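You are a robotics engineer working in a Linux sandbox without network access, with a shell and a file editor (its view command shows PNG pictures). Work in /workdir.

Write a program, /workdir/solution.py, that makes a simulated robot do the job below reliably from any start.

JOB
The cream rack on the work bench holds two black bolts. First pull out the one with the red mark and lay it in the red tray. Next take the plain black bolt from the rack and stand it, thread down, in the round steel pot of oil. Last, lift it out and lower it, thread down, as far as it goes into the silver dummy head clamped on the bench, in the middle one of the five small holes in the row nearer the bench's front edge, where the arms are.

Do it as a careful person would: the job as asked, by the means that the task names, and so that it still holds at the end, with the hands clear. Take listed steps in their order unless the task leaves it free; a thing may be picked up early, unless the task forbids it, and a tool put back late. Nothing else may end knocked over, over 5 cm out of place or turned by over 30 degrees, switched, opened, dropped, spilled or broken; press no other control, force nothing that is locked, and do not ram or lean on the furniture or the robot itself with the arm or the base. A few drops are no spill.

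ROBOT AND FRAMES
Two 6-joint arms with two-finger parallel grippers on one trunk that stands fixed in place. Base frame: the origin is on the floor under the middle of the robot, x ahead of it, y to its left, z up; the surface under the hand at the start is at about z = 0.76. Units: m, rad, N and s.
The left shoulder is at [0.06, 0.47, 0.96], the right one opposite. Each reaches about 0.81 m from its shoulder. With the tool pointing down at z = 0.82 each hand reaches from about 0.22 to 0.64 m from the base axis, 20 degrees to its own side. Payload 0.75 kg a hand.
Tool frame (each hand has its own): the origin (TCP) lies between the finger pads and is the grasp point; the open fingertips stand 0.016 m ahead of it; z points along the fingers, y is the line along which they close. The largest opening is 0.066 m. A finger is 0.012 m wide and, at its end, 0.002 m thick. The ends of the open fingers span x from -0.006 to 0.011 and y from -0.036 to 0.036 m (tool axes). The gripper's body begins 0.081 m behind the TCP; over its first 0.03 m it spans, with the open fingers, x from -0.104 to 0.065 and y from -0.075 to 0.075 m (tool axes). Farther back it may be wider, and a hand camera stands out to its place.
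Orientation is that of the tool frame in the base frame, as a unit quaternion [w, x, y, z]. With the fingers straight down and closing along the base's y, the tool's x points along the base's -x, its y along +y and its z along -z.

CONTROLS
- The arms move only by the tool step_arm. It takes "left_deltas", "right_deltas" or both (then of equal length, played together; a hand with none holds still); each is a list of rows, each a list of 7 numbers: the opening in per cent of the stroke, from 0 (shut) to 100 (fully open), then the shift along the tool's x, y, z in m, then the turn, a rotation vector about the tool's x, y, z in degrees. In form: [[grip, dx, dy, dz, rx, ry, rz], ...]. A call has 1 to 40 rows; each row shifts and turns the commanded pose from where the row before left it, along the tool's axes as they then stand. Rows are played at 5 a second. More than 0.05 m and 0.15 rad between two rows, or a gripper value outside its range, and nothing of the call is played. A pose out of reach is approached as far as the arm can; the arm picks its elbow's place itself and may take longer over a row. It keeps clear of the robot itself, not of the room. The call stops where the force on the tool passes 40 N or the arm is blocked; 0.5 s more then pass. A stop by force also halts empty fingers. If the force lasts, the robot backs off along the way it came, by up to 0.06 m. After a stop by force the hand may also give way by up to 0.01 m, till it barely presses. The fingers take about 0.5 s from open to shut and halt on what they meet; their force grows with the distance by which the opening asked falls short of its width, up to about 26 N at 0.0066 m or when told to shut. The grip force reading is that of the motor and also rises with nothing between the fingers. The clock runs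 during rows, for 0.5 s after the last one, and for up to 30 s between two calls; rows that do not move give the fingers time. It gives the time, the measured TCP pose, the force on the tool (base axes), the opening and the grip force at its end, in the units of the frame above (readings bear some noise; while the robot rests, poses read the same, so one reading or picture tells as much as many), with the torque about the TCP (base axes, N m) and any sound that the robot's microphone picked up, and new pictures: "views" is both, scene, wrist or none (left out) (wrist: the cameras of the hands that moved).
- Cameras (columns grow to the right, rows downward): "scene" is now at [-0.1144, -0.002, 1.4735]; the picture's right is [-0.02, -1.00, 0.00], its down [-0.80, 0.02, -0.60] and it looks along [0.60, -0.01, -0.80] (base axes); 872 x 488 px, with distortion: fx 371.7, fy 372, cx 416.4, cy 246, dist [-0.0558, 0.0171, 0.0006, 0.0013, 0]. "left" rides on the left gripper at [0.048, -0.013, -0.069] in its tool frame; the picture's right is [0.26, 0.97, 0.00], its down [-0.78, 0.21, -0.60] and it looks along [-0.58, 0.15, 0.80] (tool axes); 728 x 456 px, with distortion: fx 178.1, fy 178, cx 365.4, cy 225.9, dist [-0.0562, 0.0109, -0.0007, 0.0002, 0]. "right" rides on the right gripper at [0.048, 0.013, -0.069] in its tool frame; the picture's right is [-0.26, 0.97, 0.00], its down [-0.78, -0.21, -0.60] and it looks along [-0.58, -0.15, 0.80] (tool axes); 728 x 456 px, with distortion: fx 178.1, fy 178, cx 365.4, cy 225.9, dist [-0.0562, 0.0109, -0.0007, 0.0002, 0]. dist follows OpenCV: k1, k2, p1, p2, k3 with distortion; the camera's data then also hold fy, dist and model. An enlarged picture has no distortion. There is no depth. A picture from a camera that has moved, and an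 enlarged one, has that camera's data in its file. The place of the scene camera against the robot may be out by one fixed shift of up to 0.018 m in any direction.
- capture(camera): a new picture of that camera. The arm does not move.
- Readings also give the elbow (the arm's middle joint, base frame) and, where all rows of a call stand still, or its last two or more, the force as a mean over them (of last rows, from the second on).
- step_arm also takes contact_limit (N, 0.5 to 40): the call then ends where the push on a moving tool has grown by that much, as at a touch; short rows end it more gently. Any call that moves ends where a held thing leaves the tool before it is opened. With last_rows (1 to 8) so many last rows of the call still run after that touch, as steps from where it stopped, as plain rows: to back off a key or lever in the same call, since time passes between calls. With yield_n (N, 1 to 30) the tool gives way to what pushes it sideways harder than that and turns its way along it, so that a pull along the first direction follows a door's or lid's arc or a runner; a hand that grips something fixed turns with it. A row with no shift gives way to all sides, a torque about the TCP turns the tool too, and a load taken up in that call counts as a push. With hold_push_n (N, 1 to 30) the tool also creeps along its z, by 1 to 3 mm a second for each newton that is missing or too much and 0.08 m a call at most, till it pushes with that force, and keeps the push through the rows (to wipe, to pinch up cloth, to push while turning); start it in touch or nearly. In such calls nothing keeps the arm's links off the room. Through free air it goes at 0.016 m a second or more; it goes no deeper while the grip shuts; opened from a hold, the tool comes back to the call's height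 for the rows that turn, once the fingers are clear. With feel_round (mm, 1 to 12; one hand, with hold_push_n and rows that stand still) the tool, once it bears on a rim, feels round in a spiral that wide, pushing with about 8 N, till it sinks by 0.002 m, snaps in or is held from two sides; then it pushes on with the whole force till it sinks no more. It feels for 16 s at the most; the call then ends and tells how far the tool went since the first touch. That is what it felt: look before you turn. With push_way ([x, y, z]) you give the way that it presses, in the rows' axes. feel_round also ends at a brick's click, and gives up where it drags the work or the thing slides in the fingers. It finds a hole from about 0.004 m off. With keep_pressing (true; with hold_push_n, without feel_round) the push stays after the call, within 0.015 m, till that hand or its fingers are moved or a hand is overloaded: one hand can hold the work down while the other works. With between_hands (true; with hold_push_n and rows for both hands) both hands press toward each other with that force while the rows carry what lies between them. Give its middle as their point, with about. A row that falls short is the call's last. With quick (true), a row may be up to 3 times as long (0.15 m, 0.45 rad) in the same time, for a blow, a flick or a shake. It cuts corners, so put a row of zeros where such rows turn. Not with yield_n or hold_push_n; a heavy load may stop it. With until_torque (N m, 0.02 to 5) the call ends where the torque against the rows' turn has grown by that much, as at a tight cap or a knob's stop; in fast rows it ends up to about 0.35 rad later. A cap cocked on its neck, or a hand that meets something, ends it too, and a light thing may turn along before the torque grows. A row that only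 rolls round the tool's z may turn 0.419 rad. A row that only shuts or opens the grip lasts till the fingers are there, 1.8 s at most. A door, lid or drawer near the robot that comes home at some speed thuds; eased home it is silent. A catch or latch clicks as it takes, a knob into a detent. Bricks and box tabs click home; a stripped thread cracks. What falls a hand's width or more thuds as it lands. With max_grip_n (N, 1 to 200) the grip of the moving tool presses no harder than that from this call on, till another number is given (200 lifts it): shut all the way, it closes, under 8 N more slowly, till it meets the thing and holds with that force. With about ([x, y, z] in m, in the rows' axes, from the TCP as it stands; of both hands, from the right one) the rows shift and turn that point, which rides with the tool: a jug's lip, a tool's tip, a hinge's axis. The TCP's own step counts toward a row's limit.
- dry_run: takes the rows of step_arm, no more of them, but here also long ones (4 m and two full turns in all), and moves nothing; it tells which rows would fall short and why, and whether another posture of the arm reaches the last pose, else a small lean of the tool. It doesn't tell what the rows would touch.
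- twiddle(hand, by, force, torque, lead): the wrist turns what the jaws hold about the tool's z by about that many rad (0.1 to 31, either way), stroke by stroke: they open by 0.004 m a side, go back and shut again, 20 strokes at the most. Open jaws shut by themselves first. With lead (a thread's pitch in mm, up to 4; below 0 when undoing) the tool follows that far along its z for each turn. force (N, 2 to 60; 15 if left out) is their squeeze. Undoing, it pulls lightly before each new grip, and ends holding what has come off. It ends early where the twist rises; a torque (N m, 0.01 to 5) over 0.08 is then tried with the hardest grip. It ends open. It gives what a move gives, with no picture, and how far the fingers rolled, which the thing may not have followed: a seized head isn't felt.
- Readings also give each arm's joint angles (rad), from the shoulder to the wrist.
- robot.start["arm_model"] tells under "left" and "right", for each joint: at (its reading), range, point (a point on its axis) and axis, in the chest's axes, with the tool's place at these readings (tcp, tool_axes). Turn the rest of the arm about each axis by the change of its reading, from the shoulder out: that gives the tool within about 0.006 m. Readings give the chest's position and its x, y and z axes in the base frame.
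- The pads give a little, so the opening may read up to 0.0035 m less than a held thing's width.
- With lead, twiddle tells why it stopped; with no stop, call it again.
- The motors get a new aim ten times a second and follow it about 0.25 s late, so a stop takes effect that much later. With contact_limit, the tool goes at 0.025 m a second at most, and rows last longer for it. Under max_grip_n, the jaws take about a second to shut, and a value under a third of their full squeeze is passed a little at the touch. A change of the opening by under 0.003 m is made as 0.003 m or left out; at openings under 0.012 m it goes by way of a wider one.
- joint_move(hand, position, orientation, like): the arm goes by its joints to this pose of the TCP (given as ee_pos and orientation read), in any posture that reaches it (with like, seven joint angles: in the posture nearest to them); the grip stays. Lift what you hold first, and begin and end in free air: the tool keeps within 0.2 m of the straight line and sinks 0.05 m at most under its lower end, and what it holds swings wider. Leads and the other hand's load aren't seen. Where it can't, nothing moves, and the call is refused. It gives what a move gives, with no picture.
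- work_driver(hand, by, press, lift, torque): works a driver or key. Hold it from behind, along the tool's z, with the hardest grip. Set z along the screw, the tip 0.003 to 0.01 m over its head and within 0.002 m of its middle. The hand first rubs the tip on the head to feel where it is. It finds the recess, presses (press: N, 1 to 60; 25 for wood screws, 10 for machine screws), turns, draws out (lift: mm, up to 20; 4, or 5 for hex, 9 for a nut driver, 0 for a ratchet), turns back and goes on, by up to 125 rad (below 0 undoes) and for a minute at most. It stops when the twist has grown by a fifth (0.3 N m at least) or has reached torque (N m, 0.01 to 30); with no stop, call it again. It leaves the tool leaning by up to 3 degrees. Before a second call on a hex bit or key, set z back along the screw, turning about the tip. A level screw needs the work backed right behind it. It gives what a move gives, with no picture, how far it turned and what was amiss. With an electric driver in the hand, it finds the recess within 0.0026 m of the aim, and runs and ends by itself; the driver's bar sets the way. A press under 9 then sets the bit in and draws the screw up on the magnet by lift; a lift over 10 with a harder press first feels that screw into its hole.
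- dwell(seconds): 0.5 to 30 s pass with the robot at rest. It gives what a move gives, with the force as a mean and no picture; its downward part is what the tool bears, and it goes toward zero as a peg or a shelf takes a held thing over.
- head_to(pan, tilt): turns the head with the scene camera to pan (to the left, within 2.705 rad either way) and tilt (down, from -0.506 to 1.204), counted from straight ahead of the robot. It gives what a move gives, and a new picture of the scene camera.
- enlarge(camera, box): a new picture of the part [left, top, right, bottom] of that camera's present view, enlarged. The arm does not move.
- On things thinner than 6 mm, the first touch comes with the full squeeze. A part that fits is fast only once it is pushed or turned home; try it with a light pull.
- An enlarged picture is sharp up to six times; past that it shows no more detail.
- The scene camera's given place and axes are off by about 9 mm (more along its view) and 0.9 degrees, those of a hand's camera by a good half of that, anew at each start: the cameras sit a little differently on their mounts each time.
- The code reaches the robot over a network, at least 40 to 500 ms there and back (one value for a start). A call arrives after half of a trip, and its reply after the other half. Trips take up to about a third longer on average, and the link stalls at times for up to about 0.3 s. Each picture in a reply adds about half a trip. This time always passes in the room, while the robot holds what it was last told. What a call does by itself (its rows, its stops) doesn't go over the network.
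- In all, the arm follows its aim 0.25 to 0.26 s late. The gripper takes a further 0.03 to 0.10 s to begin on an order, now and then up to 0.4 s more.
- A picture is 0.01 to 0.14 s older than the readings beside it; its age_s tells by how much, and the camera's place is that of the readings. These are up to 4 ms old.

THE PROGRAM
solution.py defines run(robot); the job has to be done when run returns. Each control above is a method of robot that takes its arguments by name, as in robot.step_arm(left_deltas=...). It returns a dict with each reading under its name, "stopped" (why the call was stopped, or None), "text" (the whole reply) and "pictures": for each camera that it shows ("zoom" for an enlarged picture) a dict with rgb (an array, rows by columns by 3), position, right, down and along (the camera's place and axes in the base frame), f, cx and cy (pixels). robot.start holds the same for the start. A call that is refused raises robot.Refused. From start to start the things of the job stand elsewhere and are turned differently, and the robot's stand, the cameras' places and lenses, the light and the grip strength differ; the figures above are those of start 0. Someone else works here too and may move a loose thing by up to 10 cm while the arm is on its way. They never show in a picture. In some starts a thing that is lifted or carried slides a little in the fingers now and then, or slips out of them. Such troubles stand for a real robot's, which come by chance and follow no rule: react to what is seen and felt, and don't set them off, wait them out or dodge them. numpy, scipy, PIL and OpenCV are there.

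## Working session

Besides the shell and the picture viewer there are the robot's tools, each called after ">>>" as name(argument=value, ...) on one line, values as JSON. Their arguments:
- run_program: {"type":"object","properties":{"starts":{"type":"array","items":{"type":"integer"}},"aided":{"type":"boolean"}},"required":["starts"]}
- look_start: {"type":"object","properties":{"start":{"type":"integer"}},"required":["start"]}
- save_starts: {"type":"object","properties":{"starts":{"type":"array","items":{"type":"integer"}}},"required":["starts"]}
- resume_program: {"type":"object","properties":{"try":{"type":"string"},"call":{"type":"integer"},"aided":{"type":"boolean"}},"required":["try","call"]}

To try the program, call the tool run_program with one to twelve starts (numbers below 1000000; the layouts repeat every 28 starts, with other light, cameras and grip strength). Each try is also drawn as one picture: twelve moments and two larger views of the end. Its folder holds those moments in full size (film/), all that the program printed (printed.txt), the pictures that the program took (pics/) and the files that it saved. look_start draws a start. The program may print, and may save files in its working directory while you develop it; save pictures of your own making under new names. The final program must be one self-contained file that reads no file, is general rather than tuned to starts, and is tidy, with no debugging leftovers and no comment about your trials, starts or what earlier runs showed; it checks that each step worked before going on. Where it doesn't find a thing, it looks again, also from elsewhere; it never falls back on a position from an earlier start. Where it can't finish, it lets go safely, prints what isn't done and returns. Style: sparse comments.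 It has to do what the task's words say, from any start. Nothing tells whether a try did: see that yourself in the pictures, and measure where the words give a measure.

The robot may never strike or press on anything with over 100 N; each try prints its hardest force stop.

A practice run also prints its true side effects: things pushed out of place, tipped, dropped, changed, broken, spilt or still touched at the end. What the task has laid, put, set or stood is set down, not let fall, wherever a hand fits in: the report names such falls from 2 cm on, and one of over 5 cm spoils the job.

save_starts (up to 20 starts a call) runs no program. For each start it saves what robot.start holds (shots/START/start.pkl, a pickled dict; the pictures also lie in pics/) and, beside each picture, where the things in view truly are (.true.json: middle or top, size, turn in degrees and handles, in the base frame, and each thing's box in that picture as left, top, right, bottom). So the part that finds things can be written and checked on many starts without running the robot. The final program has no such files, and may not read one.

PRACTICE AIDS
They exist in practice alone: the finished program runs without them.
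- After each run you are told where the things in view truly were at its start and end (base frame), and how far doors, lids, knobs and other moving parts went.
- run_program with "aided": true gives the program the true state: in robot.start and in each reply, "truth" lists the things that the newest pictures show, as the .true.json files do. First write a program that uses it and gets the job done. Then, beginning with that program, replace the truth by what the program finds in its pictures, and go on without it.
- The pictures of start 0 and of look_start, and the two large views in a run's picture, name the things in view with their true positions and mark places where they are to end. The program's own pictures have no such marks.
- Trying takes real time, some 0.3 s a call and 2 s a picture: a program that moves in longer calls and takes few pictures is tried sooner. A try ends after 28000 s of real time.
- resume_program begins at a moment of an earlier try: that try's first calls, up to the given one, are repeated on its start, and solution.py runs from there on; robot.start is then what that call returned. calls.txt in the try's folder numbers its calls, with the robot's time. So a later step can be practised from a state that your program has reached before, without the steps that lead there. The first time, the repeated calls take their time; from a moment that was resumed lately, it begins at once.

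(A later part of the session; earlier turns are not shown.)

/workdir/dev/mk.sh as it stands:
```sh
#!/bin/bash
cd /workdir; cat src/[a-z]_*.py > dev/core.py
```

```bash
cd /workdir && sed -n 1275,1814p solution.py
```

```text
# ---------------------------------------------------------------- handling bolts

class Handler(Cell):
    """Finds, picks up, hands over and carries bolts."""

    # Cost, height over the tip, slant, and how far ahead of the TCP the bolt is.
    GRIPS = [(cost, grip_of(height, slant * DEG, ahead)) for cost, height, slant, ahead in (
        (0, 0.064, 30, 0.003), (0, 0.08, 30, 0.002), (0, 0.095, 35, 0.002), (0.5, 0.103, 35, 0.002),
        (1, 0.108, 35, 0.004), (0.5, 0.066, 45, 0.002), (0.5, 0.085, 50, 0.002), (1.5, 0.1, 50, 0.004),
        (1.5, 0.07, 25, 0.007), (2, 0.11, 35, 0.008), (3, 0.11, 22, 0.007))]
    TIP_GRIPS = [(cost + 2 * (height < 0.05), grip_of(height, slant * DEG, 0.012))
                 for height in (0.035, 0.06, 0.085, 0.11) for cost, slant in ((0, 30), (1, 10), (8, -15), (8, -40))]
    HANDOVER_COST, ASIDE_COST = 5.0, 30.0
    # Spreads for measure_bolt.
    HELD = (0.003, 0.0008, 0.006, 6 * DEG, 0.6 * DEG)
    DIPPED = (0.003, 0.0008, 0.0007, 6 * DEG, 0.6 * DEG)
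    RESTING = (0.002, 0.002, 0.0006, 1.5 * DEG, 1.5 * DEG)
    ROLLED = (0.001, 0.025, 0.006, DEG, 12 * DEG)
    STOOD = (0.003, 0.003, 0.0006, 3 * DEG, 3 * DEG)
    SUNK = (0.0005, 0.0005, 0.01, 0.5 * DEG, 0.5 * DEG)
    ADRIFT = (0.008, 0.008, 0.008, 8 * DEG, 8 * DEG)

    def screened(self, view, spare):
        dark = [part for bolt in self.bolts.values() if bolt is not spare for part in bolt.boxes()]
        if spare.lost:  # the fence beyond the bench's end looks like bolts
            dark.append(box(self.cal.place('rack'), (-1, -2, BENCH - RACK_TOP - 0.01), (1, -0.19, BENCH - RACK_TOP)))
        return view.screen(self.furniture(0), dark)

    def sight_of(self, point):
        return self.aimed('scene').eye, point

    def scene_views(self, points):
        """Views of the points as things stand, then with the arms aside and the head turned."""
        yield self.look('scene', points, 0.03)
        for arm in self.arms.values():
            self.park(arm)
        for pan in (0.3, -0.3, 0.0):
            self.turn_head(pan, 0.85)
            yield self.look('scene', points, 0.03)

    def outlooks(self, points):
        return itertools.chain(self.scene_views(points), self.hand_views(points, 0.26, 0.03))

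    def tour(self, first):
        """Views of the bench from the hands, part by part, beginning at that place."""
        places = sorted(lattice((0.33, -0.3, BENCH), (0.6, 0.3, BENCH), 0.31), key=lambda p: np.linalg.norm(p - first))
        for p in (first, *places):
            yield from itertools.islice(self.hand_views(p, 0.24, 0.22), 1)

    def hand_views(self, points, distance, margin):
        """Views of the points from each free hand, the nearer one first."""
        point = np.reshape(points, (-1, 3)).mean(0)
        for arm in sorted(self.arms.values(), key=lambda arm: np.linalg.norm(SHOULDER[arm.hand] - point)):
            poses = [backed(pointing(point, bearing(arm.hand, point), pitch * DEG), distance + more)
                     for more in (0, 0.05, 0.1) for pitch in (80, 65, 50)]
            q = next((q for T in poses for q in postures(arm.hand, T)
                      if strain(q) < 2 and self.room(arm.hand, q) > 0.04), None)
            if not arm.held and q is not None:
                arm.grip(STROKE)
                self.travel(arm, q)
                self.call('dwell', seconds=0.5)
                view = self.look(arm.hand, points, margin)
                self.park(arm)
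                yield view

    def search(self, bolt):
        """Find a bolt that has fallen or been moved."""
        last = np.clip(bolt.ends.mean(0), (0.3, -0.45, BENCH), (0.7, 0.55, BENCH + 0.03))
        self.turn_head(0.0, 0.85)
        for points, views, fit in self.leads(bolt, last):
            views.append(self.screened(self.look('scene', points, 0.06), bolt))
            for view in self.hand_views(points, 0.17, 0.05):
                views.append(self.screened(view, bolt))
                pose = fit(views)
                if pose is not None:
                    bolt.rest, bolt.lost, bolt.either_way = settled(pose, view.eye, self.furniture(0)), False, True
                    return
        raise Trouble(f'the {bolt.name} bolt is not in sight')

    def leads(self, bolt, last):
        """Places where a lost bolt may be, each with the views so far and the way to fit it to them."""
        if np.linalg.norm(last[:2] - self.pot[:2, 3]) < 0.08:
            mouth = apply(self.pot, lattice((-0.04, -0.04, 0), (0.04, 0.04, 0.02), 1))
            yield mouth, [], lambda views: fit_leaning(views, self.pot)
        boxes = self.furniture(0)
        scene = (self.look('scene', p, 0.22).keep_changes(self.bare_bench) for p in (last, None))
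        for view in itertools.chain(scene, self.tour(last)):
            rough = spot_bolt(self.screened(view, bolt), boxes)
            if rough is not None:
                ends, so_far = apply(rough, BOLT_ENDS), [] if view.camera == 'scene' else [view]
                yield ends, so_far, lambda views: triangulate_bolt(views, view.eye, ends, boxes)

    def views_of(self, bolt, *hands):
        self.call('dwell', seconds=0.5)
        if bolt.holder:
            bolt.holder.check_load()
        return [self.screened(self.look(camera, bolt.ends, 0.035), bolt) for camera in ('scene', *hands)]

    def measure(self, bolt, views, spread):
        """Correct what is known of the bolt's pose. Tells whether the views show it."""
        pose, merit = measure_bolt(views, bolt.pose, spread)
        reverse = False
        if bolt.either_way:
            turned, rival = measure_bolt(views, bolt.pose @ END_FOR_END, spread)
            reverse = turned is not None and rival > merit + 1.5
            bolt.either_way = pose is None or abs(rival - merit) < 3
            pose = turned if reverse else pose
        if pose is not None and bolt.holder:
            bolt.in_hand = inverse(bolt.holder.tool) @ pose
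        elif pose is not None:
            bolt.rest = settled(pose, views[-1].eye, self.furniture(0))
        if reverse:
            raise Trouble(f'the {bolt.name} bolt is the other way round')
        return pose is not None

    def sighted(self, bolt, spread=RESTING, *hands):
        """Measure a resting bolt, with more views while its place is hidden. If it is not there, it is lost."""
        views, more = self.views_of(bolt, *hands), self.outlooks(bolt.ends)
        while not self.measure(bolt, views, spread):
            hidden = sum(view.sees(apply(bolt.pose, np.outer(STATIONS, UP))).sum() for view in views) < 32
            view = next(more, None) if hidden else None
            if view is None:
                bolt.lost, bolt.snug = True, False
                return False
            views.append(self.screened(view, bolt))
        return True

    def rated_grips(self, bolt, goal, grips):
        """For each hand the grips, each with the cost of getting from it to the goal."""
        boxes = self.obstacles(None, bolt)

        def direct(grips):
            return {hand: [best_stance(hand, [grip], goal, boxes, 0.09) for grip in grips] for hand in HANDS}

        def indirect(hand, grip):
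            onward = [s.cost for s in takers[OTHER[hand]] if s and room_between(grip, s.in_hand) > 0.004]
            return self.HANDOVER_COST + min(onward, default=self.ASIDE_COST)

        takers = direct(self.GRIPS)
        stances = takers if grips is self.GRIPS else direct(grips)
        return {hand: [(min(stance.cost if stance else np.inf, cost + indirect(hand, grip)), grip)
                       for (cost, grip), stance in zip(grips, stances[hand])] for hand in HANDS}

    def way_out(self, bolt):
        """The shift that frees a resting bolt: upwards, and away from what its lower end leans against."""
        axis, lower = bolt.pose[:3, 2], min(bolt.ends, key=lambda end: end[2])
        on_head = (np.abs(apply(inverse(self.cal.place('head')), lower)[:2]) < (0.1, 0.23)).all()
        rise = max((HEAD_TOP if on_head else RACK_TOP) + 0.028 - lower[2], 0.03)
        return rise * (UP + 0.5 * axis[2] * axis * [1, 1, 0])

    def seize(self, bolt, stance):
        """Look at the bolt from close by, bring the fingers round it and shut them."""
        arm = self.arms[stance.hand]
        arm.grip(stance.opening)
        self.go(arm, backed(stance.tool), stance.q)
        expected, spread = bolt.pose, self.HELD if bolt.holder else self.RESTING if bolt.snug else self.ADRIFT
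        if not self.measure(bolt, self.views_of(bolt, arm.hand), spread):
            bolt.lost, bolt.snug = not bolt.holder, False
            raise Trouble(f'the {bolt.name} bolt is not where it was')
        T = refit(stance.tool, stance.in_hand, bolt.pose)
        hand = hand_points(arm.hand, round(1000 * stance.opening))
        planned, room = (clearance(apply(pose, hand), self.furniture(0)) for pose in (stance.tool, T))
        if np.linalg.norm(gap(stance.tool, T) * [1, 1, 1, 0.1, 0.1, 0.1]) > 0.012 or room < min(planned, 0) - 0.002:
            raise Trouble(f'the {bolt.name} bolt is {np.linalg.norm(gap(expected, bolt.pose)[:3]):.3f} m off its place')
        for tolerance in (0.002, 0.003, 0.006):
            if arm.ease(backed(T, 0.04), backed(T, 0.03)) or arm.glide(T):
                raise Trouble(f'the {arm.hand} hand was stopped before the {bolt.name} bolt')
            if np.linalg.norm(gap(T, arm.tool)[:3] * [1, 1, 0.7]) < tolerance:
                break
            arm.glide(backed(T, 0.04))
        else:
            raise Trouble(f'the {arm.hand} hand does not get to the {bolt.name} bolt')
        self.clamp(bolt, arm)

    def clamp(self, bolt, arm):
        pose = bolt.pose
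        arm.grip(0)
        if not 0.006 < arm.width < 0.0125:
            self.withdraw(arm)
            raise Trouble(f'the {arm.hand} hand did not close on the shank of the {bolt.name} bolt')
        if bolt.holder:
            self.release(bolt)
        tip, axis = (inverse(arm.tool) @ pose)[:3, [3, 2]].T
        bolt.in_hand = frame(tip * [1, 0, 1], turn([0, np.arctan2(axis[0], axis[2]), 0]))
        bolt.holder, arm.held = arm, bolt
        bolt.snug = bolt.set_down = False

    def release(self, bolt, opening=OPENING):
        arm = bolt.holder
        bolt.let_go()
        bolt.set_down = True
        arm.grip(opening)

    def withdraw(self, arm, opening=OPENING):
        if arm.opening < opening:
            arm.grip(opening)
        arm.glide(backed(arm.tool))

    def pick_up(self, bolt, goal):
        """Take a resting bolt: well within the fingers if there is room, else by their tips, brushing its floor."""
        manners = (self.GRIPS, OPENING, 0), (self.TIP_GRIPS, 0.02, 0.002), (self.TIP_GRIPS, 0.017, 0.005)
        for grips, opening, brush in manners:
            source = Goal([(0, bolt.pose)], self.way_out(bolt), opening, self.sight_of(bolt.ends.mean(0)))
            boxes = [(shifted(T, -brush * UP), half) for T, half in self.obstacles(None, bolt)]
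            rated = self.rated_grips(bolt, goal, grips)
            stances = [best_stance(hand, rated[hand], source, boxes) for hand in HANDS]
            stance = min(filter(None, stances), key=lambda s: s.cost, default=None)
            if stance:
                break
        else:
            raise Trouble(f'no hand can get at the {bolt.name} bolt')
        self.park(self.arms[OTHER[stance.hand]])
        self.seize(bolt, stance)
        if bolt.holder.glide(shifted(bolt.holder.tool, source.lift), step=0.008):
            raise Trouble(f'the {bolt.name} bolt does not come free')

    def hand_over(self, bolt, goal):
        giver, taker = bolt.holder, self.arms[OTHER[bolt.holder.hand]]
        across = flat(np.sign(SHOULDER[taker.hand][1]) * 80 * DEG)
        grips = [(cost, grip) for cost, grip in self.rated_grips(bolt, goal, self.GRIPS)[taker.hand]
                 if cost < self.ASIDE_COST and room_between(bolt.in_hand, grip) > 0]
        boxes, plans = self.obstacles(None, bolt), []
        for x, y in ((0.38, 0), (0.36, 0.06), (0.36, -0.06)):
            place = [(0, frame((x, y, POT_RIM + 0.06)))]
            facing = Goal(place, 0 * UP, taste=lambda T: -30 * unit(T[:3, 2] * [1, 1, 0]) @ across)
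            offer = best_stance(giver.hand, [(0, bolt.in_hand)], facing, boxes)
            giver_boxes = offer and arm_boxes(giver.hand, links(giver.hand, offer.q), giver.width)
            take = offer and best_stance(taker.hand, grips, Goal(place, 0 * UP), boxes + giver_boxes)
            if take:
                plans.append((offer.cost + take.cost, offer, take))
        if not plans:
            return self.set_aside(bolt)
        _, offer, take = min(plans, key=lambda plan: plan[0])
        self.park(taker)
        self.go(giver, offer.tool, offer.q)
        self.check_hold(bolt)
        self.seize(bolt, take._replace(tool=refit(take.tool, take.in_hand, bolt.pose)))
        self.withdraw(giver)
        self.park(giver)

    def set_aside(self, bolt):
        """Lay the held bolt on a free part of the bench."""
        arm, boxes = bolt.holder, self.obstacles(None, bolt)
        places = lattice((0.29, -0.35, BENCH), (0.37, 0.35, BENCH), 0.1)
        spots = [lying(p, flat(way * DEG)) for p in places for way in range(0, 360, 60)]
        rooms = [clearance(apply(T, BOLT_POINTS), boxes[1:]) for T in spots]
        poses = [(100 * max(0.05 - room, 0) + 500 * rise, shifted(T, rise * UP))
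                 for T, room in zip(spots, rooms) if room > 0.02 for rise in (0.006, 0.013)]
        stance = best_stance(arm.hand, [(0, bolt.in_hand)], Goal(poses, 0.05 * UP, 0.018), boxes)
        if stance is None:
            raise Trouble(f'there is no place to lay the {bolt.name} bolt aside')
        self.park(self.arms[OTHER[arm.hand]])
        self.go(arm, shifted(stance.tool, 0.05 * UP), stance.q)
        self.lower(bolt, stance.tool)
        bolt.rest = lying(np.r_[bolt.ends.mean(0)[:2], BENCH], bolt.pose[:3, 2])

    def check_hold(self, bolt, spread=HELD):
        if not self.measure(bolt, self.views_of(bolt, bolt.holder.hand), spread):
            raise Trouble(f'the {bolt.name} bolt does not show in the {bolt.holder.hand} hand')

    def carry(self, bolt, goal_now, look_again):
        """Bring the bolt over its goal, and see both from there. Gives the tool's pose at the goal."""
        for _ in range(6):
            goal = goal_now()
            if not bolt.holder:
                self.pick_up(bolt, goal)
            arm = bolt.holder
            stance = best_stance(arm.hand, [(0, bolt.in_hand)], goal, self.obstacles(None, bolt))
            if stance is None:
                self.hand_over(bolt, goal)
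                continue
            self.park(self.arms[OTHER[arm.hand]])
            self.go(arm, shifted(stance.tool, goal.lift), stance.q)
            self.check_hold(bolt)
            look_again()
            planned = stance.tool @ stance.in_hand
            pose = min((pose for _, pose in goal_now().poses), key=lambda p: np.linalg.norm(p[:3, 3] - planned[:3, 3]))
            T = refit(stance.tool, bolt.in_hand, pose)
            if np.linalg.norm(gap(stance.tool, T) * [1, 1, 1, 0.1, 0.1, 0.1]) < 0.008:
                return T
        raise Trouble(f'the {bolt.name} bolt cannot be brought to its place')

    def steady(self, bolt, T, tolerance):
        """Bring the held bolt down to where it is with the tool at T, its ends within the tolerance."""
        arm = bolt.holder
        ends = apply(bolt.in_hand, [(0, 0, 0), 0.07 * UP])
        for _ in range(6):
            if arm.ease(T, shifted(T, -0.012 * UP)):
                raise Trouble(f'the {arm.hand} arm was stopped')
            miss = apply(arm.tool, ends) - apply(T, ends)
            if np.linalg.norm(miss * [1, 1, 0.3], axis=1).max() < tolerance:
                break

    def lower(self, bolt, T):
        """Lay the bolt down with the tool at T, and leave it."""
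        arm = bolt.holder
        self.steady(bolt, shifted(T, 0.04 * UP), 0.0025)
        if arm.glide(T, step=0.008) or np.linalg.norm(arm.tool[:3, 3] - T[:3, 3]) > 0.006:
            raise Trouble(f'the {bolt.name} bolt does not go down to its place')
        self.release(bolt, 0.018)
        self.withdraw(arm, 0.018)
        arm.glide(shifted(arm.tool, 0.04 * UP))


# ---------------------------------------------------------------- the job

class Job(Handler):

    ATTEMPTS = 10

    def prepare(self):
        for arm in self.arms.values():
            arm.anchor(arm.q)
            self.park(arm)
        self.cal, self.bolts = Calibration(), {}
        self.survey()
        for arm in self.arms.values():
            self.calibrate(arm)
            self.park(arm)
        self.bare_bench = self.turn_head(0.0, 0.85)
        self.find_bolts()
        self.find('tray')
        self.find('pot')

    def find_bolts(self):
        """Find the two bolts in the rack and tell them apart by the red band on one head."""
        holes = apply(self.cal.place('rack'), HOLES['rack'][:, :3])
        tips = holes + (RACK_FLOOR - RACK_TOP) * UP
        for view in self.outlooks(np.vstack([holes, tips + BOLT_LENGTH * UP])):
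            self.learn(view)
            found = []
            for _ in range(2):
                view.screen(self.fixtures(), [part for bolt in found for part in bolt.boxes()])
                evidence, sight = bolt_evidence(view, tips, np.tile(UP, (len(tips), 1)), 0.002)
                best = np.argmax(evidence - 0.25 * sight)
                if evidence[best] > max(0.4 * sight[best], 3):
                    found.append(Bolt('', frame(tips[best])))
            redness = [band_redness(view, bolt.pose) for bolt in found]
            if len(found) == 2 and max(redness) > 0.3 > min(redness):
                for bolt, red in zip(found, redness):
                    bolt.name, bolt.snug = 'red-marked' if red > 0.3 else 'plain', True
                    self.bolts[bolt.name] = bolt
                return
        raise Trouble('the rack does not show one red-marked and one plain bolt')

    def find(self, name):
        """Find the tray or the pot: first where it was last seen, then anywhere on the bench."""
        last, finder = getattr(self, name), {'tray': find_tray, 'pot': find_pot}[name]
        place = np.array([0.35, 0, BENCH]) if last is None else last[:3, 3] - 0.02 * UP
        near = [] if last is None else [self.look('scene', place, 0.14)]
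        wide = self.scene_views(lattice((0.2, -0.4, BENCH), (0.55, 0.45, BENCH), 1))
        for view in itertools.chain(near, wide, self.tour(place)):
            bolts = [part for bolt in self.bolts.values() for part in bolt.boxes()]
            found = finder(view.screen(self.fixtures(), bolts))
            if found is not None:
                return setattr(self, name, found)
        raise Trouble(f'the {name} is not in sight')

    def tray_goal(self):
        poses = [(abs(swerve) / 30 + 150 * (rise - 0.007),
                  self.tray @ frame((TRAY_FLOOR - TRAY_RIM + rise) * UP, turn((swerve + end) * DEG * UP))
                  @ frame((-0.073, 0, 0), turn([0, 84 * DEG, 0])))
                 for swerve in (-15, 0, 15) for end in (0, 180) for rise in (0.007, 0.013)]
        return Goal(poses, 0.05 * UP, 0.018, self.sight_of(self.tray[:3, 3]))

    def pot_goal(self):
        return Goal([(0, frame((*self.pot[:2, 3], POT_FLOOR)))], 0.09 * UP, sight=self.sight_of(self.pot[:3, 3]))

    def hole(self):
        """The frame at the mouth of the middle hole in the head's front row."""
        head = self.cal.place('head')
        middles = [head @ frame((x, y, 0)) for x, y, _, radius in HOLES['head'] if y == 0 and radius < 0.01]
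        return min(middles, key=lambda T: T[0, 3])

    def hole_goal(self):
        hole = self.hole()
        eye, mouth = self.sight_of(hole[:3, 3])
        view = unit((mouth - eye) * [1, 1, 0])
        poses = [(cost, hole @ frame(-depth * UP)) for cost, depth in ((0, 0.088), (2, 0.084))]
        return Goal(poses, 0.115 * UP, sight=(eye, mouth), taste=lambda T: 4 * (1 - abs(T[:3, 1] @ view)))

    def lay_in_tray(self):
        bolt = self.bolts['red-marked']
        T = self.carry(bolt, self.tray_goal, lambda: self.find('tray'))
        arm = bolt.holder
        self.lower(bolt, T)
        self.find('tray')
        way = self.tray[:3, 0] * np.sign(self.tray[:3, 0] @ bolt.pose[:3, 2])
        bolt.rest = lying(self.tray[:3, 3] + (TRAY_FLOOR - TRAY_RIM) * UP, way)
        self.confirm(bolt, self.in_tray, self.ROLLED, arm.hand)

    def in_tray(self, bolt):
        ends = apply(inverse(self.tray), bolt.ends)
        return (np.abs(ends[:, :2]) < TRAY_HALF + 0.003).all() and (ends[:, 2] < -0.015).all()

    def confirm(self, bolt, test, spread, *hands):
        """See that the released bolt is where it should be."""
        if not self.sighted(bolt, spread, *hands):
            raise Trouble(f'the {bolt.name} bolt does not show where it was let go')
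        if not test(bolt):
            raise Trouble(f'the {bolt.name} bolt did not stay in its place')

    def stand_in_pot(self):
        bolt = self.bolts['plain']
        T = self.carry(bolt, self.pot_goal, lambda: self.find('pot'))
        arm, upright = bolt.holder, frame((*self.pot[:2, 3], POT_FLOOR - 0.002))
        if arm.glide(shifted(T, 0.025 * UP), step=0.008):
            raise Trouble('the plain bolt does not go down into the pot')
        for _ in range(4):
            self.steady(bolt, shifted(T, 0.012 * UP), 0.0012)
            self.check_hold(bolt, self.DIPPED)
            T = refit(T, bolt.in_hand, upright)
            if bolt.lean < 1.2 * DEG:
                break
        if arm.glide(T, step=0.003, free=False) or bolt.pose[2, 3] > POT_FLOOR + 0.005:
            raise Trouble("the plain bolt does not reach the pot's floor")
        self.release(bolt, 0.017)  # the fingers stop the bolt if it rocks
        bolt.rest, bolt.set_down = frame((*bolt.pose[:2, 3], POT_FLOOR)), False
        self.call('dwell', seconds=2)
        self.withdraw(arm)
        self.find('pot')
        self.confirm(bolt, self.in_pot, self.STOOD, arm.hand)
        bolt.snug = True

    def in_pot(self, bolt):
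        tip = bolt.pose[:3, 3]
        return np.linalg.norm(tip[:2] - self.pot[:2, 3]) < POT_RADIUS + 0.005 and tip[2] < POT_FLOOR + 0.01

    def set_in_head(self):
        bolt = self.bolts['plain']
        T = self.carry(bolt, self.hole_goal, lambda: None)
        arm = bolt.holder

        def at(depth):
            return refit(T, bolt.in_hand, self.hole() @ frame(-depth * UP))

        def tip():
            return apply(inverse(self.hole()), bolt.pose[:3, 3])

        for _ in range(8):
            self.steady(bolt, at(-0.008), 0.0009)
            views = self.views_of(bolt, arm.hand)
            for view in views:
                self.learn(view)
            if not self.measure(bolt, views, self.HELD):
                raise Trouble('the plain bolt does not show over the hole')
            if np.linalg.norm(tip()[:2]) < 0.0012 and tip()[2] > 0.002:
                if not arm.glide(at(0.008), step=0.003, free=False) and tip()[2] < -0.004:
                    break
                arm.glide(at(-0.015))
        else:
            raise Trouble('the plain bolt does not find the hole')
        room = clearance(apply(at(0.08), hand_points(arm.hand, round(1000 * OPENING))), self.fixtures())
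        depth = min(0.08 + room - 0.002, HOLE_DEPTH)
        for stage in (0.04, 0.07, depth):
            if arm.glide(at(stage), step=0.005, free=False) or tip()[2] > 0.007 - stage:
                raise Trouble('the plain bolt sticks in the hole')
        self.release(bolt)
        self.call('dwell', seconds=1)
        self.withdraw(arm, 0.036)
        bolt.rest = self.hole() @ frame(-HOLE_DEPTH * UP)
        self.park(arm)
        self.confirm(bolt, self.in_hole, self.SUNK)

    def in_hole(self, bolt):
        top = apply(inverse(self.hole()), bolt.ends[1])
        return np.linalg.norm(top[:2]) < 0.005 and top[2] < BOLT_LENGTH - HOLE_DEPTH + 0.004

    def clear_hands(self):
        """Get both hands into free air, and the empty ones out of the way."""
        for arm in sorted(self.arms.values(), key=lambda arm: arm.held is not None):
            with contextlib.suppress(Trouble):
                if arm.held and arm.held.ends[:, 2].min() < HEAD_TOP + 0.01:
                    arm.glide(shifted(arm.tool, self.way_out(arm.held)), step=0.008)
                elif not arm.held and clearance(arm.points(), self.obstacles(arm.hand)) < 0.015:
                    self.withdraw(arm)
            if not arm.held:
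                self.park(arm)

    def recover(self):
        """Take stock after a mishap."""
        self.clear_hands()
        self.find('tray')
        self.find('pot')
        for bolt in self.bolts.values():
            if not bolt.holder and not bolt.lost:
                self.sighted(bolt)
        for bolt in self.bolts.values():
            if bolt.lost:
                self.search(bolt)

    def give_up(self):
        """Let go of what is held: on a free part of the bench, or else lowered where it is."""
        self.persist(self.clear_hands)
        for arm in self.arms.values():
            with contextlib.suppress(Trouble):
                if arm.held:
                    self.set_aside(arm.held)
            with contextlib.suppress(Trouble):
                while arm.held:
                    room = clearance(np.vstack([arm.points(), apply(arm.held.pose, BOLT_POINTS)]), self.furniture(0))
                    height = arm.tool[2, 3]
                    stopped = room < 0.004 or arm.glide(shifted(arm.tool, -room * UP), step=0.008)
                    if stopped or arm.tool[2, 3] > height - 0.001:
                        break
            if arm.held:
                self.release(arm.held, 0.018)
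        self.persist(self.clear_hands)

    def persist(self, step, name=None, in_place=None, fresh=True):
        """Try the step till it has worked. A bolt that fell into its place is left there only in the end."""
        for attempt in range(self.ATTEMPTS):
            try:
                if name and (attempt or not fresh):
                    self.recover()
                    bolt = self.bolts[name]
                    if not bolt.holder and in_place(bolt) and (bolt.set_down or attempt > 3):
                        return True
                step()
                return True
            except (Trouble, self.robot.Refused) as trouble:
                print(f'Trouble: {trouble}')
        return False


def run(robot):
    job = Job(robot)
    tray, head = (job.lay_in_tray, 'red-marked', job.in_tray), (job.set_in_head, 'plain', job.in_hole)
    steps = {'finding the things on the bench': (job.prepare,),
             'laying the red-marked bolt in the tray': tray,
             'standing the plain bolt in the oil': (job.stand_in_pot, 'plain', job.in_pot),
             'lowering the plain bolt into the dummy head': head,
             'seeing the red-marked bolt still in the tray': (*tray, False),
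             'seeing the plain bolt still in the dummy head': (*head, False)}
    for count, step in enumerate(steps.values()):
        if not job.persist(*step):
            job.give_up()
            print('Not done:', '; '.join(list(steps)[count:]))
            return
    print('Done')
```

```bash
cd /workdir && ls runs/050_start3474/pics | grep png | tr '\n' ' '; cat dev/mont.py
```

```text
000_left.png 000_right.png 000_scene.png 009_scene.png 010_zoom.png 011_zoom.png 012_zoom.png 017_right.png 022_right.png 027_right.png 032_right.png 037_right.png 042_right.png 047_right.png 055_left.png 060_left.png 065_left.png 070_left.png 075_left.png 080_left.png 085_left.png 089_scene.png 090_zoom.png 091_zoom.png 092_zoom.png 100_zoom.png 101_zoom.png 112_zoom.png 113_right.png 114_zoom.png 115_zoom.png 119_scene.png 120_zoom.png 127_zoom.png 128_zoom.png 132_scene.png 133_zoom.png 135_zoom.png 136_zoom.png 137_zoom.png 138_zoom.png 141_zoom.png 142_scene.png 143_zoom.png 144_zoom.png 149_zoom.png 158_zoom.png 159_zoom.png 168_zoom.png 169_zoom.png 171_zoom.png 172_scene.png 173_zoom.png 174_zoom.png 179_zoom.png 188_zoom.png 189_zoom.png 198_zoom.png 199_zoom.png 201_zoom.png 202_scene.png 203_zoom.png 204_zoom.png 209_zoom.png 217_zoom.png 218_zoom.png 227_zoom.png 228_left.png 229_zoom.png 236_zoom.png 239_zoom.png 240_zoom.png 248_zoom.png 249_zoom.png 257_zoom.png 258_right.png 259_zoom.png 263_zoom.png 264_right.png 271_zoom.png 273_zoom.png 274_zoom.png 282_zoom.png 283_zoom.png 291_zoom.png 292_zoom.png 296_zoom.png 297_zoom.png 310_zoom.png 311_zoom.png 312_zoom.png 315_zoom.png 317_zoom.png 318_zoom.png 319_zoom.png 321_zoom.png 323_zoom.png import sys
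sys.path.insert(0,'/workdir/dev')
from PIL import Image, ImageDraw
import wrap, numpy as np
def grid(ims,cols=2,out='/workdir/tmp/m.png',size=(728,456),labels=None):
    w,h=size; m=Image.new('RGB',(cols*w,-(-len(ims)//cols)*h))
    for i,im in enumerate(ims):
        im=Image.fromarray(im)
        if im.size[0]<800 and im.size[1]==456: im=im.rotate(180)
        im=im.resize(size,Image.LANCZOS)
        if labels: ImageDraw.Draw(im).text((4,4),str(labels[i]),fill=(255,255,0))
        m.paste(im,((i%cols)*w,(i//cols)*h))
    m.save(out)
def pic(calls,n): return list(calls[int(n)-1][2]['pictures'].values())[0]
if __name__=='__main__':
    s,calls=wrap.load(sys.argv[1]); calls=[c for c in calls if isinstance(c[2],dict)]
    ns=sys.argv[2:]
    grid([np.asarray(pic(calls,n)['rgb']) for n in ns],labels=ns,cols=2 if len(ns)<7 else 3,size=(728,456) if len(ns)<7 else (560,350))
```

```bash
cd /workdir && cat > dev/mp.py <<'E'
import sys,glob
from PIL import Image, ImageDraw
run=sys.argv[1]; ns=sys.argv[2:]
cols=3; w,h=560,340
m=Image.new('RGB',(cols*w,-(-len(ns)//cols)*h))
for i,n in enumerate(ns):
    f=glob.glob(f'/workdir/runs/{run}/pics/{int(n):03d}_*.png')[0]
    im=Image.open(f).convert('RGB').resize((w,h),Image.LANCZOS)
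    ImageDraw.Draw(im).text((4,4),f.split('/')[-1],fill=(255,255,0))
    m.paste(im,((i%cols)*w,(i//cols)*h))
m.save('/workdir/tmp/m.png')
E
python3 dev/mp.py 050_start3474 120 127 128 135 137 141 144 149 158 159 168 171
```

```text
(no output)
```

View /workdir/tmp/m.png

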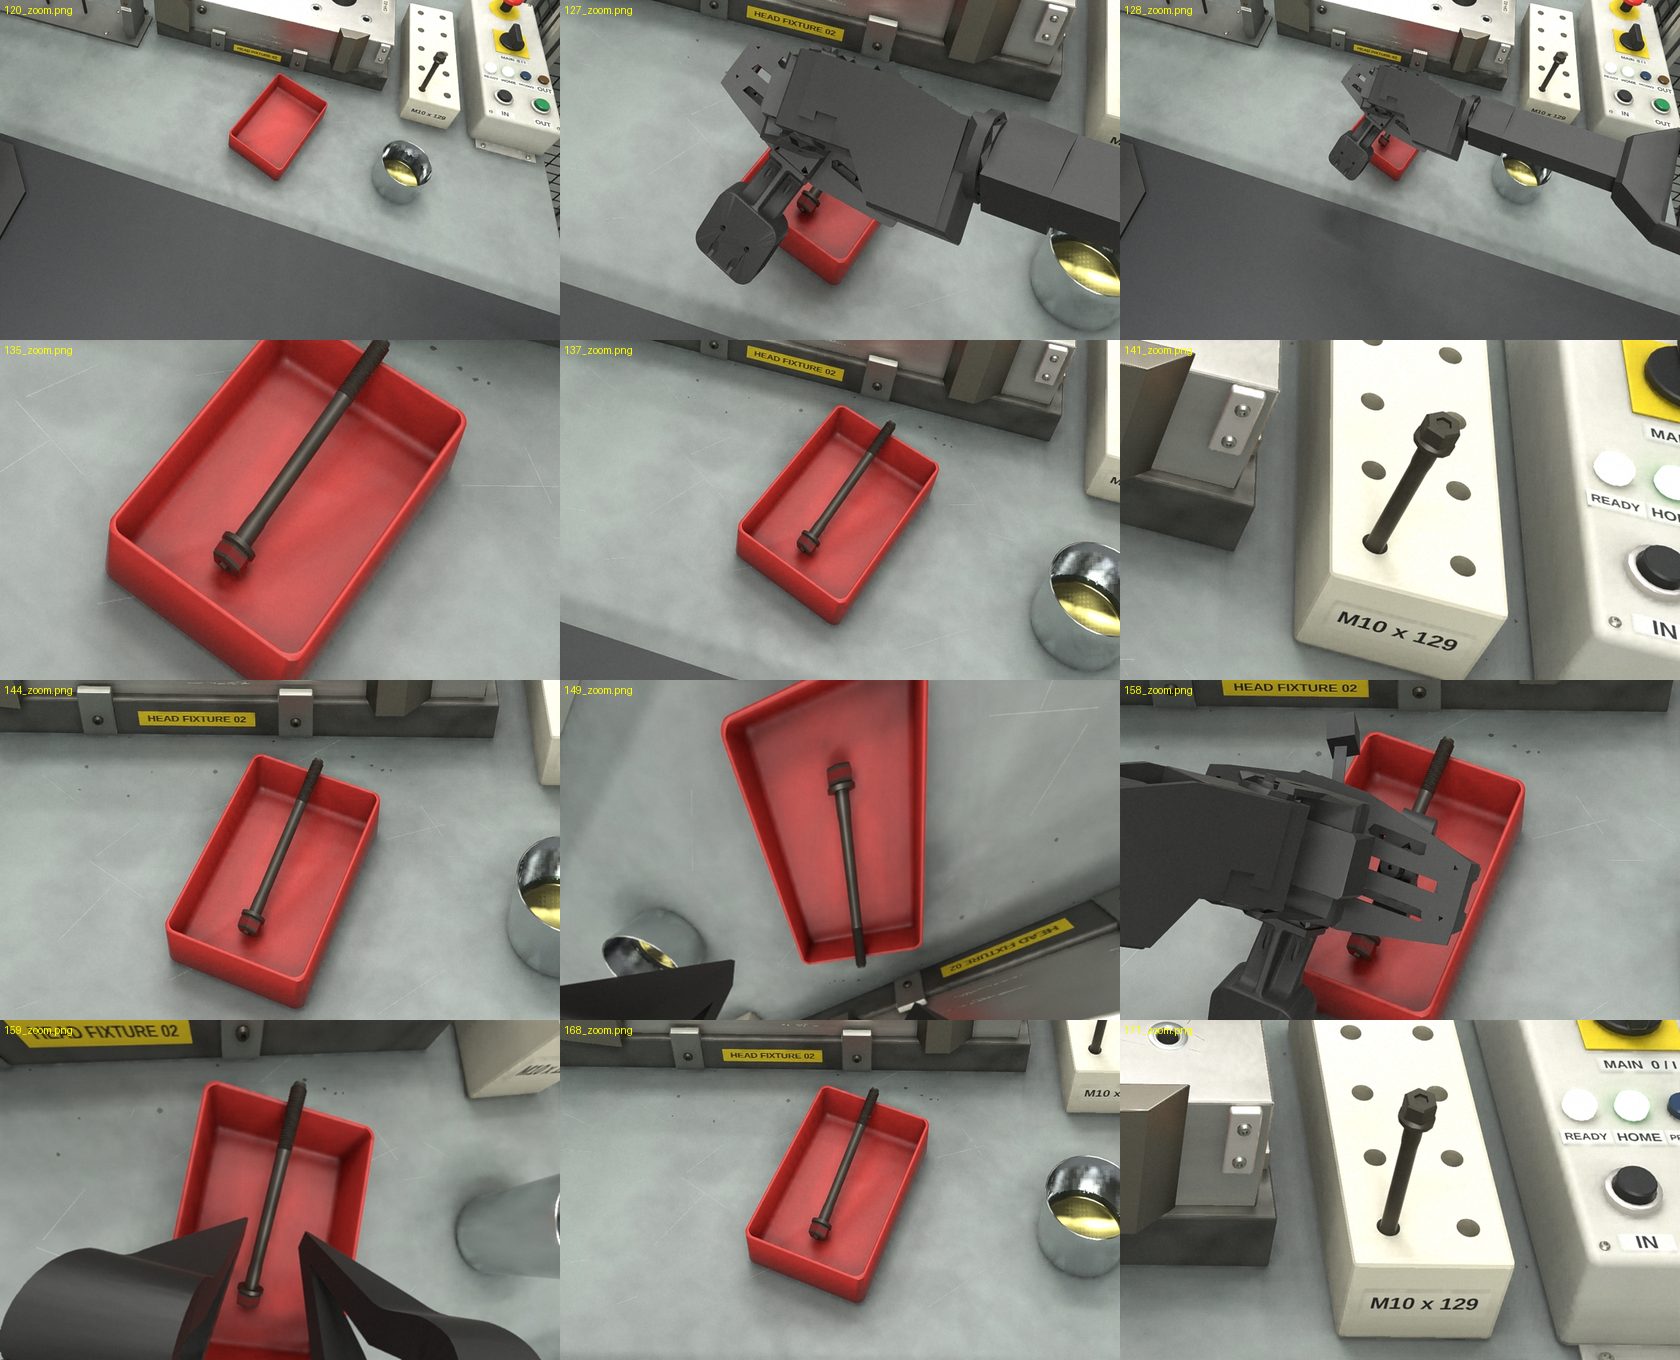

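```bash
cd /workdir && sed -n 819,955p solution.py; sed -n 578,650p solution.py
```

```text
# ---------------------------------------------------------------- arms

class Arm:
    """One arm. Each joint is aimed past its goal by as much as it sticks and sags."""

    SAG = np.array([0, -0.21, -0.1, -0.5, -0.55, 0]) * DEG
    FRICTION = np.array([0.17, 0.45, 0.3, 0.32, 0.27, 0.3]) * DEG
    LOAD_FRICTION = np.array([0, 0.1, 0.06, 0, 0, 0]) * DEG

    def __init__(self, cell, hand):
        self.cell, self.hand = cell, hand
        self.read()
        self.aim = self.q.copy()
        self.opening = STROKE
        self.bias = np.zeros((2, 6))
        self.held = None

    def read(self):
        reply, hand = self.cell.reply, self.hand
        q = np.delete(reply[hand + '_joint angles'], 2) * SIGN[hand]
        w, x, y, z = reply[hand + '_orientation']
        T = frame(reply[hand + '_ee_pos'], Rotation.from_quat([x, y, z, w]).as_matrix())
        weight = np.r_[[5.0] * 3, [0.5] * 3]
        J = slopes(lambda v: weight * gap(T, forward(hand, v)), q)
        self.q = q - np.linalg.solve(J.T @ J + np.eye(6), J.T @ (weight * gap(T, forward(hand, q))))
        self.width = reply[hand + '_width']

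    @property
    def tool(self):
        return self.cell.cal.links(self.hand, self.q)[2]

    @property
    def slipped(self):
        return self.held is not None and self.width < 0.005

    def check_load(self):
        if self.slipped:
            bolt = self.held
            bolt.let_go()
            bolt.lost = True
            raise Trouble(f'the {bolt.name} bolt slipped out of the {self.hand} hand')

    def boxes(self):
        return arm_boxes(self.hand, self.cell.cal.links(self.hand, self.q), self.width)

    def points(self):
        return arm_points(self.hand, self.cell.cal.links(self.hand, self.q), self.width)

    def lag(self, q, way):
        load = gravity_load(self.hand, q)
        return (self.SAG * load + way * (self.FRICTION + self.LOAD_FRICTION * np.abs(load))
                + self.bias[0] * (1 - way) / 2 + self.bias[1] * (1 + way) / 2)

    def learn_lag(self, way):
        miss = np.clip(0.7 * (self.aim - self.q - self.lag(self.q, way)), -0.5 * DEG, 0.5 * DEG)
        self.bias = np.clip(self.bias + miss * np.array([way < -0.9, way > 0.9]), -1.5 * DEG, 1.5 * DEG)

    def play(self, aims, rest=1):
        """Play one row for each aim. Gives the reason for a stop, or None."""
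        grip = float(np.clip(100 * self.opening / STROKE, 0, 100))
        poses = [forward(self.hand, q) for q in [self.aim, *aims]]
        rows = []
        for A, B in zip(poses, poses[1:]):
            step = gap(A, B)
            parts = int(max(np.linalg.norm(step[:3]) / 0.04, np.linalg.norm(step[3:]) / 0.12)) + 1
            for k in range(parts):
                step = gap(between(A, B, k / parts), between(A, B, (k + 1) / parts))
                rows.append([grip, *step[:3].tolist(), *(step[3:] / DEG).tolist()])
        rows += [[grip, 0, 0, 0, 0, 0, 0]] * rest
        for first in range(0, len(rows), 40):
            stop = self.cell.call('step_arm', views='none', **{self.hand + '_deltas': rows[first:first + 40]})
            if stop or self.slipped:
                self.aim = self.q + self.lag(self.q, np.zeros(6))
                self.anchor(self.q)
                self.check_load()
                return stop
        if len(aims):
            self.aim = aims[-1]
        return None

    def anchor(self, q):
        """Command a near posture outright, which rows cannot do: their errors add up."""
        aim = q + self.lag(q, np.tanh((q - self.q) / (0.5 * DEG)))
        T = forward(self.hand, aim)
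        x, y, z, w = Rotation.from_matrix(T[:3, :3]).as_quat().tolist()
        try:
            stop = self.cell.call('joint_move', hand=self.hand, position=T[:3, 3].tolist(), orientation=[w, x, y, z],
                                  like=np.insert(aim * SIGN[self.hand], 2, 0).tolist())
        except self.cell.robot.Refused:
            return
        self.aim = self.q + self.lag(self.q, np.zeros(6)) if stop else aim

    def follow(self, stops):
        """Go from posture to posture, easing off and on at each."""
        aims, start = [], self.q
        for stop in stops:
            way = np.tanh((stop - start) / (0.5 * DEG))
            count = int(np.abs((stop - start) * [1.6, 1.6, 1.3, 0.7, 1, 0.7]).max() / (4.5 * DEG)) + 2
            part = np.arange(1, count + 1) / count
            aims += [q + self.lag(q, way) for q in start + np.outer(part - np.sin(2 * np.pi * part) / 10, stop - start)]
            start = stop
        return self.play(aims)

    def glide(self, T, step=0.012, free=True):
        """Move the tool along a straight line to T."""
        start = self.tool
        way_to_go = gap(start, T)
        count = int(max(np.linalg.norm(way_to_go[:3]), 0.3 * np.linalg.norm(way_to_go[3:])) / step) + 1
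        q, aims = self.q, []
        for k in range(1, count + 1):
            previous, q = q, self.cell.cal.joints_for(self.hand, between(start, T, k / count), q)
            way = np.tanh((q - previous) * count / (0.1 * DEG))
            aims.append(q + self.lag(q, way))
        stop = self.play(aims)
        if free and not stop:
            self.learn_lag(way)
        return stop

    def ease(self, T, onward):
        """Come to T with each joint already going the way that leads on to the onward pose."""
        goal = self.cell.cal.joints_for(self.hand, T, self.q)
        ahead = self.cell.cal.joints_for(self.hand, onward, goal) - goal
        way = np.where(ahead < 0, -1.0, 1.0)
        run_up = way * np.maximum(np.abs(ahead), 0.7 * DEG)
        aims = [goal - run_up + self.lag(goal, -way)] * 3
        aims += [goal - part * run_up + self.lag(goal, way) for part in (1, 0.75, 0.5, 0.25, 0)]
        stop = self.play(aims)
        if not stop:
            self.learn_lag(way)
        return stop

    def grip(self, opening):
        self.opening = opening
        return self.play([], rest=3)


# ---------------------------------------------------------------- the cell
# ---------------------------------------------------------------- finding things

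def fit_patch(view, colour, level, outline, guesses, least_area):
    """Fit an outline to each patch of a colour on the bench. Gives the parameters of the best fit, or None.

    The outline gives, for parameters and rays, how far outside the thing each ray passes.
    """
    scale = view.scale(view.on_level([view.centre], level))[0]
    step = max(1, int(0.0015 * scale))
    bridge = int(0.02 * scale / step)
    rows, columns = np.mgrid[:colour.shape[0]:step, :colour.shape[1]:step]
    pixels = np.stack([columns, rows], -1)
    rays = view.rays(pixels).reshape(*rows.shape, 3)
    points = view.on_level(pixels, level).reshape(rays.shape)
    seen = view.sees(points) & (np.abs(points - BENCH_MIDDLE) < BENCH_HALF).all(-1)
    coloured = cv2.morphologyEx(colour[::step, ::step].astype(np.uint8), cv2.MORPH_OPEN, np.ones((3, 3))) * seen
    count, labels = cv2.connectedComponents(cv2.dilate(coloured, np.ones((bridge, bridge), np.uint8)))
    labels *= coloured
    best, found = 0.7, None
    for label in range(1, count):
        inside = points[labels == label]
        area = len(inside) * (step / view.scale(inside[0])) ** 2
        if area < least_area:
            continue
        patch = cv2.fillConvexPoly(np.zeros(rows.shape), cv2.convexHull(pixels[labels == label] // step), 1)
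        middle = inside.mean(0)
        near = seen & (np.linalg.norm(points - middle, axis=-1) < np.linalg.norm(inside - middle, axis=1).max() + 0.05)
        for guess in guesses(middle):
            for softness in (0.006, 0.0015):
                guess = least_squares(lambda v: expit(-outline(v, rays[near]) / softness) - patch[near], guess,
                                      x_scale='jac', max_nfev=20).x
            drawn, shown = outline(guess, rays[near]) < 0, patch[near] > 0
            overlap = (drawn & shown).sum() / (drawn | shown).sum()
            if overlap > best and shown.sum() > 0.4 * (outline(guess, rays.reshape(-1, 3)) < 0).sum():
                best, found = overlap, guess
    return found


def crossing(view, rays, z):
    return view.eye[:2] + rays[:, :2] * (z - view.eye[2]) / np.minimum(rays[:, 2:], -0.02)


def find_tray(view):
    """The frame in the middle of the red tray's rim."""
    def outline(v, rays):
        spin = turn(v[2] * UP)[:2, :2]
        levels = [np.abs((crossing(view, rays, z) - v[:2]) @ spin) - TRAY_HALF + TRAY_DRAFT * (TRAY_RIM - z)
                  for z in np.linspace(BENCH, TRAY_RIM, 6)]
        return np.max(levels, axis=2).min(0)

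    red, green, blue = view.tones.transpose(2, 0, 1)
    found = fit_patch(view, red - np.maximum(green, blue) > 0.35, BENCH + 0.02, outline,
                      lambda p: [(*p[:2], yaw * DEG) for yaw in (0, 60, 120)], 0.006)
    return None if found is None else frame((*found[:2], TRAY_RIM), turn(found[2] * UP))


def find_pot(view):
    """The frame in the middle of the pot's rim, from the part of the oil that shows inside it."""
    def outline(v, rays):
        return np.max([np.linalg.norm(crossing(view, rays, z) - v, axis=1) - radius
                       for z, radius in ((OIL_LEVEL, OIL_RADIUS), (POT_RIM, POT_RADIUS))], axis=0)

    red, green, blue = view.tones.transpose(2, 0, 1)
    oil = (np.minimum(red, green) - blue > 0.2) & (green > -1) | (view.rgb[..., :2].min(2) > 245)
    found = fit_patch(view, oil, OIL_LEVEL + 0.01, outline,
                      lambda p: [crossing(view, unit([p - view.eye]), (OIL_LEVEL + POT_RIM) / 2)[0]], 0.0004)
    return None if found is None else frame((*found, POT_RIM))


# Places along a bolt at which its outline is tested, and its radius there.
STATIONS = np.r_[np.linspace(0.005, 0.122, 19), 0.131, 0.137]
GIRTH = np.interp(STATIONS, [0.038, 0.04, 0.108, 0.114, 0.128, 0.131, 0.134], [48, 44, 44, 48, 48, 93, 80]) / 1e4
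```

```bash
cd /workdir && python3 dev/mp.py 050_start3474 112 113 114 115 188 189 198 217 218 227 228 236; cat dev/go.sh; cat dev/ed.py
```

```text
#!/bin/bash
# go.sh [RUN CALL]: write the dev stub
cd /workdir; bash dev/mk.sh
if [ -n "$1" ]; then R="wrap.Resume(robot,'$1',$2)"; else R=robot; fi
cat > solution.py <<F
import sys; sys.path.insert(0,'/workdir/dev')
import wrap, core, tracing
tracing.install()
def run(robot):
    core.run(wrap.Proxy($R))
F
def sub(f,a,b):
    f='/workdir/src/'+f; s=open(f).read(); assert s.count(a)==1,(f,a,s.count(a)); open(f,'w').write(s.replace(a,b))
def cut(f,a,b,new):
    f='/workdir/src/'+f; s=open(f).read(); assert s.count(a)==1,(f,a,s.count(a)); i=s.index(a); j=s.index(b,i+1) if b else len(s); open(f,'w').write(s[:i]+new+s[j:])
```

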